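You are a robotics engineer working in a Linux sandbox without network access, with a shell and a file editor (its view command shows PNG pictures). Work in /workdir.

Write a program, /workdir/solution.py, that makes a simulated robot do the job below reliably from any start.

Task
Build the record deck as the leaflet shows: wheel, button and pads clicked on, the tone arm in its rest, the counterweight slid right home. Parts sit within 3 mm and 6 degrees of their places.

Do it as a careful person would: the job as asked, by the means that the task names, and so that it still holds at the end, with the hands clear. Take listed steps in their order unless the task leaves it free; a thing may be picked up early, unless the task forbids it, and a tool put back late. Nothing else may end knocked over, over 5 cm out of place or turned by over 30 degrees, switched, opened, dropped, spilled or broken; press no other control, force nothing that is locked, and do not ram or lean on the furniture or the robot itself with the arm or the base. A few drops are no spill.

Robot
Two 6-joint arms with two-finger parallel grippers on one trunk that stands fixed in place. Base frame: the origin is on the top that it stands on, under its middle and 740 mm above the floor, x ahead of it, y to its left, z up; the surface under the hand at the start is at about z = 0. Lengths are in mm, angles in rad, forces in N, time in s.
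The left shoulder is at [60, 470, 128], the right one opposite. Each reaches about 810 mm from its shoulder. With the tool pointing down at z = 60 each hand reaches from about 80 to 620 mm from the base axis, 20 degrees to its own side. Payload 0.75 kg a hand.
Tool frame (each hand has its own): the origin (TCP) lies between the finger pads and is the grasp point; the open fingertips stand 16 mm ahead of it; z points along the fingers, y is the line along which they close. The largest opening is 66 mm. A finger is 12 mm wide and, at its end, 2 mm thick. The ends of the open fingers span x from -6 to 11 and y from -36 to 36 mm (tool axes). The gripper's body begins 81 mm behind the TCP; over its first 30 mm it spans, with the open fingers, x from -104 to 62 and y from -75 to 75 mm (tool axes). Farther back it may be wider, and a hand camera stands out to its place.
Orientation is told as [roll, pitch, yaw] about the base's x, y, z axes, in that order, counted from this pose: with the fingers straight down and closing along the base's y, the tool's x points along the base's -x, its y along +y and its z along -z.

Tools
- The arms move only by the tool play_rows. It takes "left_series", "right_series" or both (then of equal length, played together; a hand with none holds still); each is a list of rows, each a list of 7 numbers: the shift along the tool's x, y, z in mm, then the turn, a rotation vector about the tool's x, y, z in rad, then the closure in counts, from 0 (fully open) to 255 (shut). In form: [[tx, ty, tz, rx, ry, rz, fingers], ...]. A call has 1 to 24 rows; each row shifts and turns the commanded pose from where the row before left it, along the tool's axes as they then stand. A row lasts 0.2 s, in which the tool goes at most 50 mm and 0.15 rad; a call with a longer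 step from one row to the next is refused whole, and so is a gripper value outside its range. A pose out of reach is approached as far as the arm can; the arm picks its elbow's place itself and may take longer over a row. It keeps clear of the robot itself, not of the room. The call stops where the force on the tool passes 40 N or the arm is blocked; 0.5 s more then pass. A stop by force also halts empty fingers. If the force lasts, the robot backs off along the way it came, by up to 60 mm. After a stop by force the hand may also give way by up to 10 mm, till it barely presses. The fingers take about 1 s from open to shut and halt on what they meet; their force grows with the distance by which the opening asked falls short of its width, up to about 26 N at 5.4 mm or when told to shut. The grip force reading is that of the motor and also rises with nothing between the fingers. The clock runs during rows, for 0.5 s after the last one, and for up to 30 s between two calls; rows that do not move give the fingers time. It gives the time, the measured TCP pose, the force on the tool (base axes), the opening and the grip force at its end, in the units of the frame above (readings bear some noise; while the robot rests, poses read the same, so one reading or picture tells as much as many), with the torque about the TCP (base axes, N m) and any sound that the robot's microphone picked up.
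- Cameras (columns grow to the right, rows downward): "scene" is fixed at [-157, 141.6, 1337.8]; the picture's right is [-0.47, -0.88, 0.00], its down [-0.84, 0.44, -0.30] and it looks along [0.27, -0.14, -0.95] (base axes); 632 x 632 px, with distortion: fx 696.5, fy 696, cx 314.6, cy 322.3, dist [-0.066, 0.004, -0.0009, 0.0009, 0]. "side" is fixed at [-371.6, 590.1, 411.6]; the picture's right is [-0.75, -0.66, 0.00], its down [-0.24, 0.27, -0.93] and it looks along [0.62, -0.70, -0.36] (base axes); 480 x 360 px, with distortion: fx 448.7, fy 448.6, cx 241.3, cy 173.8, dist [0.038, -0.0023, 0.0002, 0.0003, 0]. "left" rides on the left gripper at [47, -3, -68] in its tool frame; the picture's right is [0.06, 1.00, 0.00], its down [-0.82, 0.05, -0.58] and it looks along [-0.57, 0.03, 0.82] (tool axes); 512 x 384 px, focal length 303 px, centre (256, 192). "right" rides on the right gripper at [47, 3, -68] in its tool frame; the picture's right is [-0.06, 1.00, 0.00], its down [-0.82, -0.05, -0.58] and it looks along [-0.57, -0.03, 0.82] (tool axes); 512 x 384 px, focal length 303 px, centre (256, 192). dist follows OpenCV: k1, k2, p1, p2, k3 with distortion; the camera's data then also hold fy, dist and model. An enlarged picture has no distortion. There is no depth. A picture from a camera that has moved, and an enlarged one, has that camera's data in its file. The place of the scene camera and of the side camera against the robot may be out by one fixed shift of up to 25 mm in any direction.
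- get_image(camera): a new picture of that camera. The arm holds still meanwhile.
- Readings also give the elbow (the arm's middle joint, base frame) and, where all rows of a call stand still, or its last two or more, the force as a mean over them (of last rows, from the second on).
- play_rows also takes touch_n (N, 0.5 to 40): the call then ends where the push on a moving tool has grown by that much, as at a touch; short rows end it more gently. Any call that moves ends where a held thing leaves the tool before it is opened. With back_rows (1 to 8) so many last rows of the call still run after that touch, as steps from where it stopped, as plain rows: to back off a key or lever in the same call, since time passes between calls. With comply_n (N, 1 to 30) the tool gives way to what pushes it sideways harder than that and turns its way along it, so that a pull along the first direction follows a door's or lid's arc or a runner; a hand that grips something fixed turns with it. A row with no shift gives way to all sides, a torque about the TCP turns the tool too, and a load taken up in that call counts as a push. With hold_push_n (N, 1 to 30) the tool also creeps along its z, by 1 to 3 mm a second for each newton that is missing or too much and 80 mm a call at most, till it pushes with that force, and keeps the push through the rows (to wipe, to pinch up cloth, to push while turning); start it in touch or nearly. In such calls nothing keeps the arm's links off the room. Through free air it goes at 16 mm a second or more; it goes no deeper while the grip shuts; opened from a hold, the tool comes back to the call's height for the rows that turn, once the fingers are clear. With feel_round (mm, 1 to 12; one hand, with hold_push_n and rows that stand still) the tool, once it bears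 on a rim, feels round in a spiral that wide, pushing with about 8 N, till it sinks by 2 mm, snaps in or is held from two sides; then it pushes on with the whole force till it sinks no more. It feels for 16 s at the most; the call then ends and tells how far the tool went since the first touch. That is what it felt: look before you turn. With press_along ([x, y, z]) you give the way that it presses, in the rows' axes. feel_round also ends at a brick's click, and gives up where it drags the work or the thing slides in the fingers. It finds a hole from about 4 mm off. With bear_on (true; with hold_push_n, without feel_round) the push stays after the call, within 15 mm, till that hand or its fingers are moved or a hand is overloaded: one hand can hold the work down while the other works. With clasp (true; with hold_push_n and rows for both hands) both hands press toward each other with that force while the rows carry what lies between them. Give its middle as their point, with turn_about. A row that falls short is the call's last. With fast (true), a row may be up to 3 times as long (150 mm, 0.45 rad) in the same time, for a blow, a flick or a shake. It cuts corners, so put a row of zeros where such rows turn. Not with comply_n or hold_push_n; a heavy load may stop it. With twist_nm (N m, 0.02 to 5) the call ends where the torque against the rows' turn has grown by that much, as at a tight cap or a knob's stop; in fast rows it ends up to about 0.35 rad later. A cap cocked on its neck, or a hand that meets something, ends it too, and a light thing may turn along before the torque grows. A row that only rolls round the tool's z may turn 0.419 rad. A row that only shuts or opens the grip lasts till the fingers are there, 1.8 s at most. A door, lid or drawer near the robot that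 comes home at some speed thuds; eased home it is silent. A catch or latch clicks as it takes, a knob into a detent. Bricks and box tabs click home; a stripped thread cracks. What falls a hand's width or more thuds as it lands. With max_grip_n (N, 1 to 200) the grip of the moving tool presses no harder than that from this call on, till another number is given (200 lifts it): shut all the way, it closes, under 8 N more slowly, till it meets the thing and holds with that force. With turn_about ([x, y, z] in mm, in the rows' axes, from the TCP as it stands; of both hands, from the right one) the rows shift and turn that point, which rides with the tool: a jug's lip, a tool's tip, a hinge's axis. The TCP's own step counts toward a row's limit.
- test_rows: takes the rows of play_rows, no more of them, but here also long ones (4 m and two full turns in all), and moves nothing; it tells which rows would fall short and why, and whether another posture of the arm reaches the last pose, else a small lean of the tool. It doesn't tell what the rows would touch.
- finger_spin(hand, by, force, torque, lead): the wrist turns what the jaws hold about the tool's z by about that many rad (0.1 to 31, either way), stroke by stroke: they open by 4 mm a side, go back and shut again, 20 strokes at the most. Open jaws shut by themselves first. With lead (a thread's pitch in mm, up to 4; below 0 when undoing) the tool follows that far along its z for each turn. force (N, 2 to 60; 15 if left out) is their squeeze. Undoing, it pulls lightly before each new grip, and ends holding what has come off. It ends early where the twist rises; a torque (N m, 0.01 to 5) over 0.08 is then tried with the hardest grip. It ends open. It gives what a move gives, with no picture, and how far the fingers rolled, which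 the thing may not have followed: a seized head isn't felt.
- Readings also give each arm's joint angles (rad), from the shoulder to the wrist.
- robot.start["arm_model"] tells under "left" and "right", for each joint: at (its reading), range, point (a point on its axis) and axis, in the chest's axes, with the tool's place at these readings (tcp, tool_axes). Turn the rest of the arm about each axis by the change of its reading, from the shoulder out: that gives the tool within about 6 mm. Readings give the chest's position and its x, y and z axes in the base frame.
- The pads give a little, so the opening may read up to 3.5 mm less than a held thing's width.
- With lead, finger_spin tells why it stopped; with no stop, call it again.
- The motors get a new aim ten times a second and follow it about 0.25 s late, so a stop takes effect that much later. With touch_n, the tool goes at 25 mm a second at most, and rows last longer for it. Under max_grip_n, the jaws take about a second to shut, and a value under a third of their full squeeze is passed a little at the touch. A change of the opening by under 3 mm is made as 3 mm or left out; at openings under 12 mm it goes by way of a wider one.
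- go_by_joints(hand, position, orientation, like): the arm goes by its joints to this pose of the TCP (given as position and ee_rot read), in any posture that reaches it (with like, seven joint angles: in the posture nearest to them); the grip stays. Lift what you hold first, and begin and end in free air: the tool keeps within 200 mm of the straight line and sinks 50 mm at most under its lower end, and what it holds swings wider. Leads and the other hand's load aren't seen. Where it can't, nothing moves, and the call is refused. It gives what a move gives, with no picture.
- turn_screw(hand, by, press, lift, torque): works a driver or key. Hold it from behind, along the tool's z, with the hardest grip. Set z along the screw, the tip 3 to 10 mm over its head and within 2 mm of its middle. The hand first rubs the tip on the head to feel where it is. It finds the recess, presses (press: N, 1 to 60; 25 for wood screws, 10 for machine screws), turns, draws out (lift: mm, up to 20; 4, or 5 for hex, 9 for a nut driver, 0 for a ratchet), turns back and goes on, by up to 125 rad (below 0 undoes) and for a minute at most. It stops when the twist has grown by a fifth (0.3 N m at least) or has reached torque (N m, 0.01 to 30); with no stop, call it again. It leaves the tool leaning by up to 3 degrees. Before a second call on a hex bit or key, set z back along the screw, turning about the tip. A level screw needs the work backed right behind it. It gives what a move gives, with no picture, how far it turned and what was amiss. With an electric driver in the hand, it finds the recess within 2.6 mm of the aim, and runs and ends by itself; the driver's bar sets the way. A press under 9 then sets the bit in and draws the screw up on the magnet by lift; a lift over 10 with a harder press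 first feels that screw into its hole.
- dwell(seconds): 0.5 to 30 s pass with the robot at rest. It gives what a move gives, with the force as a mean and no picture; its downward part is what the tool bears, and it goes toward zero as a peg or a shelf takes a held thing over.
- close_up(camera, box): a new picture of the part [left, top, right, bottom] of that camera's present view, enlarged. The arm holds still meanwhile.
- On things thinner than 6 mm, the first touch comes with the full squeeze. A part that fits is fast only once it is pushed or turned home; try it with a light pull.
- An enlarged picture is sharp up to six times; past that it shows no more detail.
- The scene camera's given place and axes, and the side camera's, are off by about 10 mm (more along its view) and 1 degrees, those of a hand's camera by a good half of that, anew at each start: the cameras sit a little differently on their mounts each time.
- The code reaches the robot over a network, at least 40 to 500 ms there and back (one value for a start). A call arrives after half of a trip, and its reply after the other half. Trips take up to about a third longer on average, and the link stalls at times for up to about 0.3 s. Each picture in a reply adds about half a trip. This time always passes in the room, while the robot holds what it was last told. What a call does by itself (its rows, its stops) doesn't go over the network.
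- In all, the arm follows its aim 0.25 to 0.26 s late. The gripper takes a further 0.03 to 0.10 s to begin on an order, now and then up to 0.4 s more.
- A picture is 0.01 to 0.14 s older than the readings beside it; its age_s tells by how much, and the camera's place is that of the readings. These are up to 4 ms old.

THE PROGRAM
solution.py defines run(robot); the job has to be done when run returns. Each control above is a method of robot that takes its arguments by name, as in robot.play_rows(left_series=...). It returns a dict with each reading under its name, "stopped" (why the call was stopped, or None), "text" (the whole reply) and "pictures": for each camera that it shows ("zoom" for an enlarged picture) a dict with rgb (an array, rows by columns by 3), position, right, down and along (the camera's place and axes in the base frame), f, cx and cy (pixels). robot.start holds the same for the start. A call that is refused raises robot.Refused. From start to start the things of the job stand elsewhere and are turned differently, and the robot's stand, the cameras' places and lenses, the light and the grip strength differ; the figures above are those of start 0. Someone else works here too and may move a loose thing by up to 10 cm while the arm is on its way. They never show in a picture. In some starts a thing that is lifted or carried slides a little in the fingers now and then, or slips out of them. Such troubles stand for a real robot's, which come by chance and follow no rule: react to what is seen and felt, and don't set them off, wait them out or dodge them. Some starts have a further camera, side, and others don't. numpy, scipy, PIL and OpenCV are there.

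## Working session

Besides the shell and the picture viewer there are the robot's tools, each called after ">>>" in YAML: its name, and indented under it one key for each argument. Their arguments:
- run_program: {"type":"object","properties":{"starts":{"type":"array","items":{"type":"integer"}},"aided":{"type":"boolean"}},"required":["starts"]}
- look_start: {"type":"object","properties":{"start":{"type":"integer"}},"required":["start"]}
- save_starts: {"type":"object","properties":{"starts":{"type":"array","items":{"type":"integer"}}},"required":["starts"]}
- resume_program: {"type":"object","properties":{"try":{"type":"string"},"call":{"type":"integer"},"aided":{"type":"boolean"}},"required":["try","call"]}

Start 0 reads:
clock: 0.0
left_position: [352.6, 37.1, 227.1]
left_ee_rot: [0.014, 0.009, -0.002]
left_ft_force: [-0.2, 1.0, -0.2]
left_wrist_torque: [-0.01, 0.0, -0.01]
left_gripper_width: 66.0
left_grip_force: 0.0
left_joint angles: [0.976, 0.799, 0.0, 0.314, 0.0, 2.044, 0.974]
left_elbow: [203.9, 257.1, 294.0]
right_position: [412.1, -393.0, 229.9]
right_ee_rot: [-0.003, 0.011, 0.002]
right_ft_force: [0.1, -0.4, -0.9]
right_wrist_torque: [-0.02, -0.02, 0.03]
right_gripper_width: 66.0
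right_grip_force: 0.1
right_joint angles: [0.215, 0.01, 0.0, 1.553, -0.002, 1.59, 0.213]
right_elbow: [120.8, -456.9, 427.1]
chest position: [-0.0, 0.0, 128.0]
chest axes: [[1.0, 0.0, 0.0], [0.0, 1.0, 0.0], [0.0, 0.0, 1.0]]
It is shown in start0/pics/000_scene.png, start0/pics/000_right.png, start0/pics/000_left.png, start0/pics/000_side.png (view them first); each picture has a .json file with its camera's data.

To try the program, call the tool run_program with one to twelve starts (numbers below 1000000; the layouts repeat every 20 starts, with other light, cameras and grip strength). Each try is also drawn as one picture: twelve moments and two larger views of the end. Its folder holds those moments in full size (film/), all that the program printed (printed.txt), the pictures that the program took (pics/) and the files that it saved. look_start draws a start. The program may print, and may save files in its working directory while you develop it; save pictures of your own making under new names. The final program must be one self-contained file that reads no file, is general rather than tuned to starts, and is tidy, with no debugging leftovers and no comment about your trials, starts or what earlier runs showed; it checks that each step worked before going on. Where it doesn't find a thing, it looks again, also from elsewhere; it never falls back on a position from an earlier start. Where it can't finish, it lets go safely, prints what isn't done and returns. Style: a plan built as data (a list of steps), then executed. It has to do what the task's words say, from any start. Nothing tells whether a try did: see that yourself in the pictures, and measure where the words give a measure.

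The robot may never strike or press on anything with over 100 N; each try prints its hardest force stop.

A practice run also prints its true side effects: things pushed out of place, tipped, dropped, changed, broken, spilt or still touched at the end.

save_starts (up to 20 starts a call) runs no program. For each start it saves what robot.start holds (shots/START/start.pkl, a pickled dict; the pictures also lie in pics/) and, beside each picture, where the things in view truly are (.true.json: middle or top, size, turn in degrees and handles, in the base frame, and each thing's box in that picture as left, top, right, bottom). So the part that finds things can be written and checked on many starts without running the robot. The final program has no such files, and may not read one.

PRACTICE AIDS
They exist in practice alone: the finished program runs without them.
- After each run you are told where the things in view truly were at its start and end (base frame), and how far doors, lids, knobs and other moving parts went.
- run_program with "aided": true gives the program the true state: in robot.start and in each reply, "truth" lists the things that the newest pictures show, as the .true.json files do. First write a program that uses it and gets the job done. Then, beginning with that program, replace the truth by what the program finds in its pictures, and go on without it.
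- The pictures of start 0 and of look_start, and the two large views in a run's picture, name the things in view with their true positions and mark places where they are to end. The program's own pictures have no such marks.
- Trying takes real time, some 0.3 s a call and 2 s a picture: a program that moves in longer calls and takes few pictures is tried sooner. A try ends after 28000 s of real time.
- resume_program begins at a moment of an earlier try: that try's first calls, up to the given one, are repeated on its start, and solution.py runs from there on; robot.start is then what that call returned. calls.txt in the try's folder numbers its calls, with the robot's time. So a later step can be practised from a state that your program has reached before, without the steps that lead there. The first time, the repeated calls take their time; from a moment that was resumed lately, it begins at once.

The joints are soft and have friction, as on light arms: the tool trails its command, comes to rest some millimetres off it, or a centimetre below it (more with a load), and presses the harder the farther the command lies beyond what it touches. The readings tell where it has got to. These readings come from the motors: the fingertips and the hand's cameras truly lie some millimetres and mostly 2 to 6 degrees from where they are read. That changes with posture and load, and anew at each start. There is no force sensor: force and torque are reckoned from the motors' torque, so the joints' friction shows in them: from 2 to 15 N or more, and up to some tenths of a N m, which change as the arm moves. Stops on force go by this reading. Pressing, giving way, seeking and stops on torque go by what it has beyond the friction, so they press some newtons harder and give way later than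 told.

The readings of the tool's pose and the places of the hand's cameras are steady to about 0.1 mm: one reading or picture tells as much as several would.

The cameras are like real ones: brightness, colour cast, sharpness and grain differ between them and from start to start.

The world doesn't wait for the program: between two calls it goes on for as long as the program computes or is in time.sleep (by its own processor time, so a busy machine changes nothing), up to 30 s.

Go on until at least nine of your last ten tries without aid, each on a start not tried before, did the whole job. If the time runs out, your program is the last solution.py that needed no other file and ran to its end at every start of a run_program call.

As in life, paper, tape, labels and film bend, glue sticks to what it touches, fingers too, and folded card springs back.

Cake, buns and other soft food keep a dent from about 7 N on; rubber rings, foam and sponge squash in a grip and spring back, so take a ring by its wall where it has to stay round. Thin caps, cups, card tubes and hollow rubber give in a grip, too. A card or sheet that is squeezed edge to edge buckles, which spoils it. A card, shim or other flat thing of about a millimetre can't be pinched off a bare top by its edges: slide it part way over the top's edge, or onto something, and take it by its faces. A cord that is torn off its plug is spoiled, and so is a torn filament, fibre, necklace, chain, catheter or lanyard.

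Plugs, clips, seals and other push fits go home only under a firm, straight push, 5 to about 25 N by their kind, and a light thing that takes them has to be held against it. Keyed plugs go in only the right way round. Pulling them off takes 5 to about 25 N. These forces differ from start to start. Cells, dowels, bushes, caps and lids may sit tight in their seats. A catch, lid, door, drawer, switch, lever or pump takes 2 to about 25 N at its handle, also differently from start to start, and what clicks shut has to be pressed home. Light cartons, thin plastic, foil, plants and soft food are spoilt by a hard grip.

```bash
cd /workdir; ls -laR . | head -50; cat start0/pics/*.json; nproc; python3 -c "import cv2, scipy, numpy; print(cv2.__version__, scipy.__version__, numpy.__version__)"
```

```text
.:
total 16
drwxr-xr-x  4 agent agent 4096 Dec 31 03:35 .
drwxr-xr-x 22 root  root  4096 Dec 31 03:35 ..
drwxr-xr-x  2 agent agent 4096 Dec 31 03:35 pics
drwxr-xr-x  3 agent agent 4096 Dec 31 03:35 start0

./pics:
total 8
drwxr-xr-x 2 agent agent 4096 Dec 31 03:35 .
drwxr-xr-x 4 agent agent 4096 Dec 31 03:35 ..

./start0:
total 12
drwxr-xr-x 3 agent agent 4096 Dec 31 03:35 .
drwxr-xr-x 4 agent agent 4096 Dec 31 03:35 ..
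drwxr-xr-x 2 agent agent 4096 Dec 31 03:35 pics

./start0/pics:
total 1436
drwxr-xr-x 2 agent agent   4096 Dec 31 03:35 .
drwxr-xr-x 3 agent agent   4096 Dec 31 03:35 ..
-rw-r--r-- 1 agent agent    193 Jan  1  1970 000_left.json
-rw-r--r-- 1 agent agent 247926 Jan  1  1970 000_left.png
-rw-r--r-- 1 agent agent    198 Jan  1  1970 000_right.json
-rw-r--r-- 1 agent agent 275943 Jan  1  1970 000_right.png
-rw-r--r-- 1 agent agent    273 Jan  1  1970 000_scene.json
-rw-r--r-- 1 agent agent 616303 Jan  1  1970 000_scene.png
-rw-r--r-- 1 agent agent    271 Jan  1  1970 000_side.json
-rw-r--r-- 1 agent agent 297131 Jan  1  1970 000_side.png
{"position": [306.8, 33.1, 295.6], "right": [-0.0593, 0.9982, 0.0135], "down": [0.8213, 0.0411, 0.569], "along": [0.5674, 0.0449, -0.8223], "f": 302.8, "cx": 256.0, "cy": 192.0, "age_s": 0.093}{"position": [365.4, -390.3, 298.8], "right": [0.0572, 0.9983, -0.0046], "down": [0.8224, -0.0444, 0.5672], "along": [0.5661, -0.0363, -0.8235], "f": 302.8, "cx": 256.0, "cy": 192.0, "age_s": 0.095}{"position": [-157.0, 141.6, 1337.8], "right": [-0.4662, -0.8847, 0.0], "down": [-0.8439, 0.4447, -0.3002], "along": [0.2656, -0.14, -0.9539], "f": 696.5, "cx": 314.6, "cy": 322.3, "fy": 696.0, "dist": [-0.066, 0.004, -0.0009, 0.0009, 0], "model": "radial", "age_s": 0.086}{"position": [-371.6, 590.1, 411.6], "right": [-0.7478, -0.664, 0.0], "down": [-0.2376, 0.2676, -0.9338], "along": [0.62, -0.6982, -0.3579], "f": 448.7, "cx": 241.3, "cy": 173.8, "fy": 448.6, "dist": [0.038, -0.0023, 0.0002, 0.0003, 0], "model": "radial", "age_s": 0.095}2
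4.12.0 1.16.1 2.3.5
```

View /workdir/start0/pics/000_scene.png

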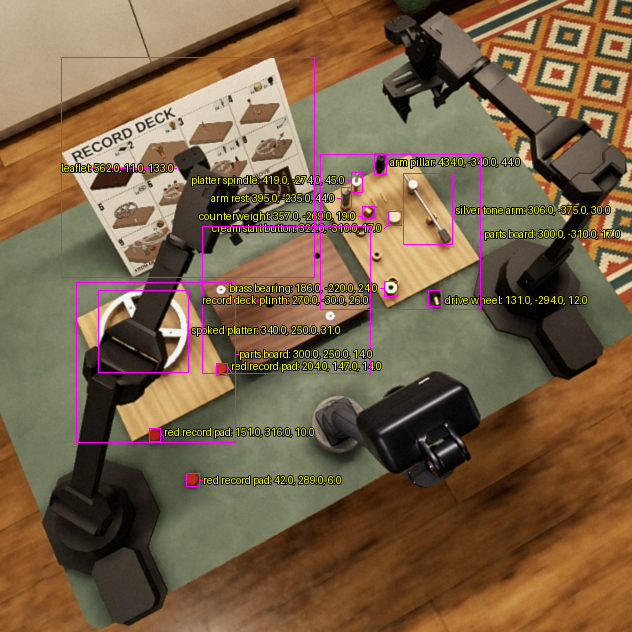

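View /workdir/start0/pics/000_right.png

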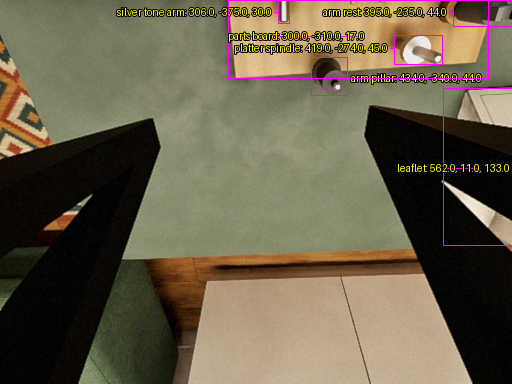

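View /workdir/start0/pics/000_left.png

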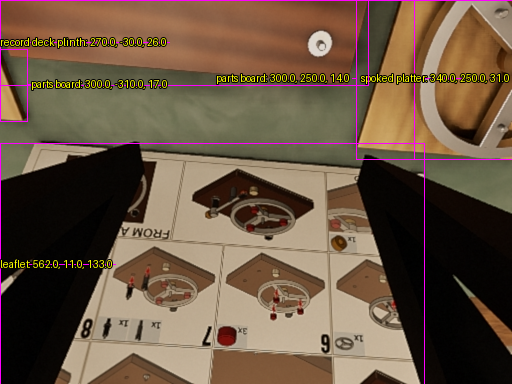

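View /workdir/start0/pics/000_side.png

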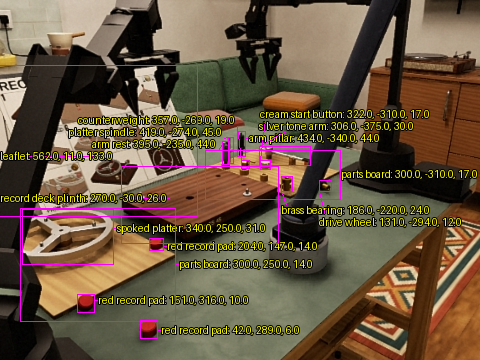

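>>> save_starts:
  starts: [0,1,2,3,4,5,6,7,8,9,10,11,12,13,14,15,16,17,18,19]

```text
shots/0: start.pkl, pics/000_scene.true.json, pics/000_right.true.json, pics/000_left.true.json, pics/000_side.true.json
shots/1: start.pkl, pics/000_scene.true.json, pics/000_right.true.json, pics/000_left.true.json, pics/000_side.true.json
shots/2: start.pkl, pics/000_scene.true.json, pics/000_right.true.json, pics/000_left.true.json, pics/000_side.true.json
shots/3: start.pkl, pics/000_scene.true.json, pics/000_right.true.json, pics/000_left.true.json, pics/000_side.true.json
shots/4: start.pkl, pics/000_scene.true.json, pics/000_right.true.json, pics/000_left.true.json, pics/000_side.true.json
shots/5: start.pkl, pics/000_scene.true.json, pics/000_right.true.json, pics/000_left.true.json, pics/000_side.true.json
shots/6: start.pkl, pics/000_scene.true.json, pics/000_right.true.json, pics/000_left.true.json, pics/000_side.true.json
shots/7: start.pkl, pics/000_scene.true.json, pics/000_right.true.json, pics/000_left.true.json, pics/000_side.true.json
shots/8: start.pkl, pics/000_scene.true.json, pics/000_right.true.json, pics/000_left.true.json, pics/000_side.true.json
shots/9: start.pkl, pics/000_scene.true.json, pics/000_right.true.json, pics/000_left.true.json, pics/000_side.true.json
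shots/10: start.pkl, pics/000_scene.true.json, pics/000_right.true.json, pics/000_left.true.json, pics/000_side.true.json
shots/11: start.pkl, pics/000_scene.true.json, pics/000_right.true.json, pics/000_left.true.json, pics/000_side.true.json
shots/12: start.pkl, pics/000_scene.true.json, pics/000_right.true.json, pics/000_left.true.json, pics/000_side.true.json
shots/13: start.pkl, pics/000_scene.true.json, pics/000_right.true.json, pics/000_left.true.json, pics/000_side.true.json
shots/14: start.pkl, pics/000_scene.true.json, pics/000_right.true.json, pics/000_left.true.json, pics/000_side.true.json
shots/15: start.pkl, pics/000_scene.true.json, pics/000_right.true.json, pics/000_left.true.json, pics/000_side.true.json
shots/16: start.pkl, pics/000_scene.true.json, pics/000_right.true.json, pics/000_left.true.json, pics/000_side.true.json
shots/17: start.pkl, pics/000_scene.true.json, pics/000_right.true.json, pics/000_left.true.json, pics/000_side.true.json
shots/18: start.pkl, pics/000_scene.true.json, pics/000_right.true.json, pics/000_left.true.json, pics/000_side.true.json
shots/19: start.pkl, pics/000_scene.true.json, pics/000_right.true.json, pics/000_left.true.json, pics/000_side.true.json
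```

```bash
cd /workdir; ls shots/0 shots/0/pics; cat shots/0/pics/000_scene.true.json; echo; python3 -c "
import pickle
d=pickle.load(open('shots/0/start.pkl','rb'))
for k,v in d.items():
    if k=='pictures':
        for c,p in v.items(): print(c,{a:(b if a!='rgb' else b.shape) for a,b in p.items()})
    else: print(k,repr(v))
"
```

```text
shots/0:
pics
start.pkl

shots/0/pics:
000_left.json
000_left.png
000_left.true.json
000_right.json
000_right.png
000_right.true.json
000_scene.json
000_scene.png
000_scene.true.json
000_side.json
000_side.png
000_side.true.json
{"time_s": 0.0, "things": [{"name": "brass bearing", "centre": [186.0, -220.0, 24.0], "size": [24.0, 23.0, 31.0], "yaw": -107.0, "tilt": 0, "foot_top_z": [8.0, 39.0], "box": [384, 281, 397, 296]}, {"name": "platter spindle", "centre": [419.0, -274.0, 45.0], "size": [20.0, 20.0, 73.0], "yaw": -104.0, "tilt": 0, "foot_top_z": [8.0, 81.0], "box": [351, 172, 362, 192]}, {"name": "spoked platter", "centre": [340.0, 250.0, 31.0], "size": [176.0, 176.0, 21.0], "yaw": -90.0, "tilt": 0, "foot_top_z": [20.0, 41.0], "box": [98, 290, 188, 372]}, {"name": "arm pillar", "centre": [434.0, -340.0, 44.0], "size": [24.0, 24.0, 72.0], "yaw": 39.0, "tilt": 0, "foot_top_z": [8.0, 80.0], "box": [374, 153, 386, 174]}, {"name": "arm rest", "centre": [395.0, -235.0, 44.0], "size": [17.0, 16.0, 72.0], "yaw": -90.0, "tilt": 0, "foot_top_z": [8.0, 80.0], "box": [341, 187, 351, 207]}, {"name": "silver tone arm", "centre": [306.0, -375.0, 30.0], "size": [22.0, 176.0, 23.0], "yaw": -90.0, "tilt": 0, "foot_top_z": [19.0, 42.0], "box": [403, 173, 452, 244]}, {"name": "counterweight", "centre": [357.0, -269.0, 19.0], "size": [22.0, 12.0, 22.0], "yaw": 109.0, "tilt": 0, "foot_top_z": [8.0, 30.0], "box": [362, 206, 374, 218]}, {"name": "drive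 wheel", "centre": [131.0, -294.0, 12.0], "size": [23.0, 23.0, 30.0], "yaw": 165.0, "tilt": 90, "foot_top_z": [0.0, 23.0], "box": [428, 290, 441, 306]}, {"name": "cream start button", "centre": [322.0, -310.0, 17.0], "size": [26.0, 26.0, 17.0], "yaw": -84.0, "tilt": 0, "foot_top_z": [8.0, 25.0], "box": [388, 211, 401, 225]}, {"name": "red record pad", "centre": [151.0, 316.0, 10.0], "size": [22.0, 22.0, 12.0], "yaw": 73.0, "tilt": 28, "foot_top_z": [-2.0, 22.0], "box": [149, 428, 160, 441]}, {"name": "red record pad", "centre": [42.0, 289.0, 6.0], "size": [22.0, 22.0, 12.0], "yaw": -117.0, "tilt": 0, "foot_top_z": [0.0, 12.0], "box": [186, 473, 199, 486]}, {"name": "red record pad", "centre": [204.0, 147.0, 14.0], "size": [22.0, 22.0, 12.0], "yaw": -2.0, "tilt": 0, "foot_top_z": [8.0, 20.0], "box": [216, 363, 227, 375]}, {"name": "record deck plinth", "centre": [270.0, -30.0, 26.0], "size": [270.0, 200.0, 52.0], "yaw": -90.0, "tilt": 0, "foot_top_z": [0.0, 52.0], "box": [202, 226, 370, 373]}, {"name": "leaflet", "centre": [562.0, 11.0, 133.0], "size": [420.0, 193.0, 265.0], "yaw": -90.0, "tilt": 0, "foot_top_z": [0.0, 265.0], "box": [61, 57, 314, 277]}, {"name": "parts board", "centre": [300.0, -310.0, 17.0], "size": [220.0, 280.0, 34.0], "yaw": -90.0, "tilt": 0, "foot_top_z": [0.0, 34.0], "box": [320, 154, 480, 309]}, {"name": "parts board", "centre": [300.0, 250.0, 14.0], "size": [220.0, 280.0, 28.0], "yaw": -90.0, "tilt": 0, "foot_top_z": [0.0, 28.0], "box": [76, 282, 235, 442]}]}
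stopped None
text 'clock: 0.0\nleft_position: [352.6, 37.1, 227.1]\nleft_ee_rot: [0.014, 0.009, -0.002]\nleft_ft_force: [-0.2, 1.0, -0.2]\nleft_wrist_torque: [-0.01, 0.0, -0.01]\nleft_gripper_width: 66.0\nleft_grip_force: 0.0\nleft_joint angles: [0.976, 0.799, 0.0, 0.314, 0.0, 2.044, 0.974]\nleft_elbow: [203.9, 257.1, 294.0]\nright_position: [412.1, -393.0, 229.9]\nright_ee_rot: [-0.003, 0.011, 0.002]\nright_ft_force: [0.1, -0.4, -0.9]\nright_wrist_torque: [-0.02, -0.02, 0.03]\nright_gripper_width: 66.0\nright_grip_force: 0.1\nright_joint angles: [0.215, 0.01, 0.0, 1.553, -0.002, 1.59, 0.213]\nright_elbow: [120.8, -456.9, 427.1]\nchest position: [-0.0, 0.0, 128.0]\nchest axes: [[1.0, 0.0, 0.0], [0.0, 1.0, 0.0], [0.0, 0.0, 1.0]]'
clock 0.0
left_position [352.6, 37.1, 227.1]
left_ee_rot [0.014, 0.009, -0.002]
left_ft_force [-0.2, 1.0, -0.2]
left_wrist_torque [-0.01, 0.0, -0.01]
left_gripper_width 66.0
left_grip_force 0.0
left_joint angles [0.976, 0.799, 0.0, 0.314, 0.0, 2.044, 0.974]
left_elbow [203.9, 257.1, 294.0]
right_position [412.1, -393.0, 229.9]
right_ee_rot [-0.003, 0.011, 0.002]
right_ft_force [0.1, -0.4, -0.9]
right_wrist_torque [-0.02, -0.02, 0.03]
right_gripper_width 66.0
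right_grip_force 0.1
right_joint angles [0.215, 0.01, 0.0, 1.553, -0.002, 1.59, 0.213]
right_elbow [120.8, -456.9, 427.1]
chest position [-0.0, 0.0, 128.0]
chest axes [[1.0, 0.0, 0.0], [0.0, 1.0, 0.0], [0.0, 0.0, 1.0]]
scene {'position': array([-157. ,  141.6, 1337.8]), 'right': array([-0.4662, -0.8847,  0.    ]), 'down': array([-0.8439,  0.4447, -0.3002]), 'along': array([ 0.2656, -0.14  , -0.9539]), 'f': 696.5, 'cx': 314.6, 'cy': 322.3, 'fy': 696.0, 'dist': array([-0.066 ,  0.004 , -0.0009,  0.0009,  0.    ]), 'model': 'radial', 'age_s': 0.086, 'rgb': (632, 632, 3)}
right {'position': array([ 365.4, -390.3,  298.8]), 'right': array([ 0.0572,  0.9983, -0.0046]), 'down': array([ 0.8224, -0.0444,  0.5672]), 'along': array([ 0.5661, -0.0363, -0.8235]), 'f': 302.8, 'cx': 256.0, 'cy': 192.0, 'age_s': 0.095, 'rgb': (384, 512, 3)}
left {'position': array([306.8,  33.1, 295.6]), 'right': array([-0.0593,  0.9982,  0.0135]), 'down': array([0.8213, 0.0411, 0.569 ]), 'along': array([ 0.5674,  0.0449, -0.8223]), 'f': 302.8, 'cx': 256.0, 'cy': 192.0, 'age_s': 0.093, 'rgb': (384, 512, 3)}
side {'position': array([-371.6,  590.1,  411.6]), 'right': array([-0.7478, -0.664 ,  0.    ]), 'down': array([-0.2376,  0.2676, -0.9338]), 'along': array([ 0.62  , -0.6982, -0.3579]), 'f': 448.7, 'cx': 241.3, 'cy': 173.8, 'fy': 448.6, 'dist': array([ 0.038 , -0.0023,  0.0002,  0.0003,  0.    ]), 'model': 'radial', 'age_s': 0.095, 'rgb': (360, 480, 3)}
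arm_model {'left': {'at': [0.97616, 0.79971, 0.0, 0.31468, -0.00017, 2.04378, 0.97407], 'range': [[-3.05433, 3.05433], [-1.81514, 1.22173], [0.0, 0.0], [0.03491, 3.10669], [-3.05433, 3.05433], [-1.8326, 2.19911], [-3.05433, 3.05433]], 'point': [[60.0, 470.0, -48.0], [60.0, 470.0, 0.0], [60.0, 470.0, 0.0], [203.8, 257.4, 166.4], [304.3, 108.7, 254.6], [354.6, 34.4, 298.7], [353.6, 35.8, 193.9]], 'axis': [[0.0, 0.0, -1.0], [0.8284, 0.5602, 0.0], [0.0, 0.0, 0.0], [0.8284, 0.5602, 0.0], [-0.5028, 0.7435, -0.4409], [0.8283, 0.5602, 0.0001], [0.0091, -0.0137, 0.9999]], 'slides': [False, False, False, False, False, False, False], 'tcp': [352.9, 37.1, 99.0], 'tool_axes': [[-1.0, 0.0012, 0.0083], [0.0013, 0.9999, 0.0136], [-0.0083, 0.0137, -0.9999]]}, 'right': {'at': [0.21537, 0.0096, 0.0, 1.55369, -0.00105, 1.5893, 0.21276], 'range': [[-3.05433, 3.05433], [-1.81514, 1.22173], [0.0, 0.0], [0.03491, 3.10669], [-3.05433, 3.05433], [-1.8326, 2.19911], [-3.05433, 3.05433]], 'point': [[60.0, -470.0, -48.0], [60.0, -470.0, 0.0], [60.0, -470.0, 0.0], [121.0, -456.7, 299.4], [316.4, -413.9, 300.9], [414.1, -392.5, 301.7], [413.0, -392.9, 196.9]], 'axis': [[0.0, 0.0, 1.0], [-0.2137, 0.9769, 0.0], [0.0, 0.0, 0.0], [-0.2137, 0.9769, 0.0], [0.9769, 0.2137, 0.0074], [-0.2137, 0.9769, -0.001], [-0.0106, -0.0034, -0.9999]], 'slides': [False, False, False, False, False, False, False], 'tcp': [412.0, -393.2, 101.9], 'tool_axes': [[-1.0, -0.0018, 0.0098], [-0.0018, 1.0, -0.0033], [-0.0098, -0.0034, -0.9999]]}}
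```

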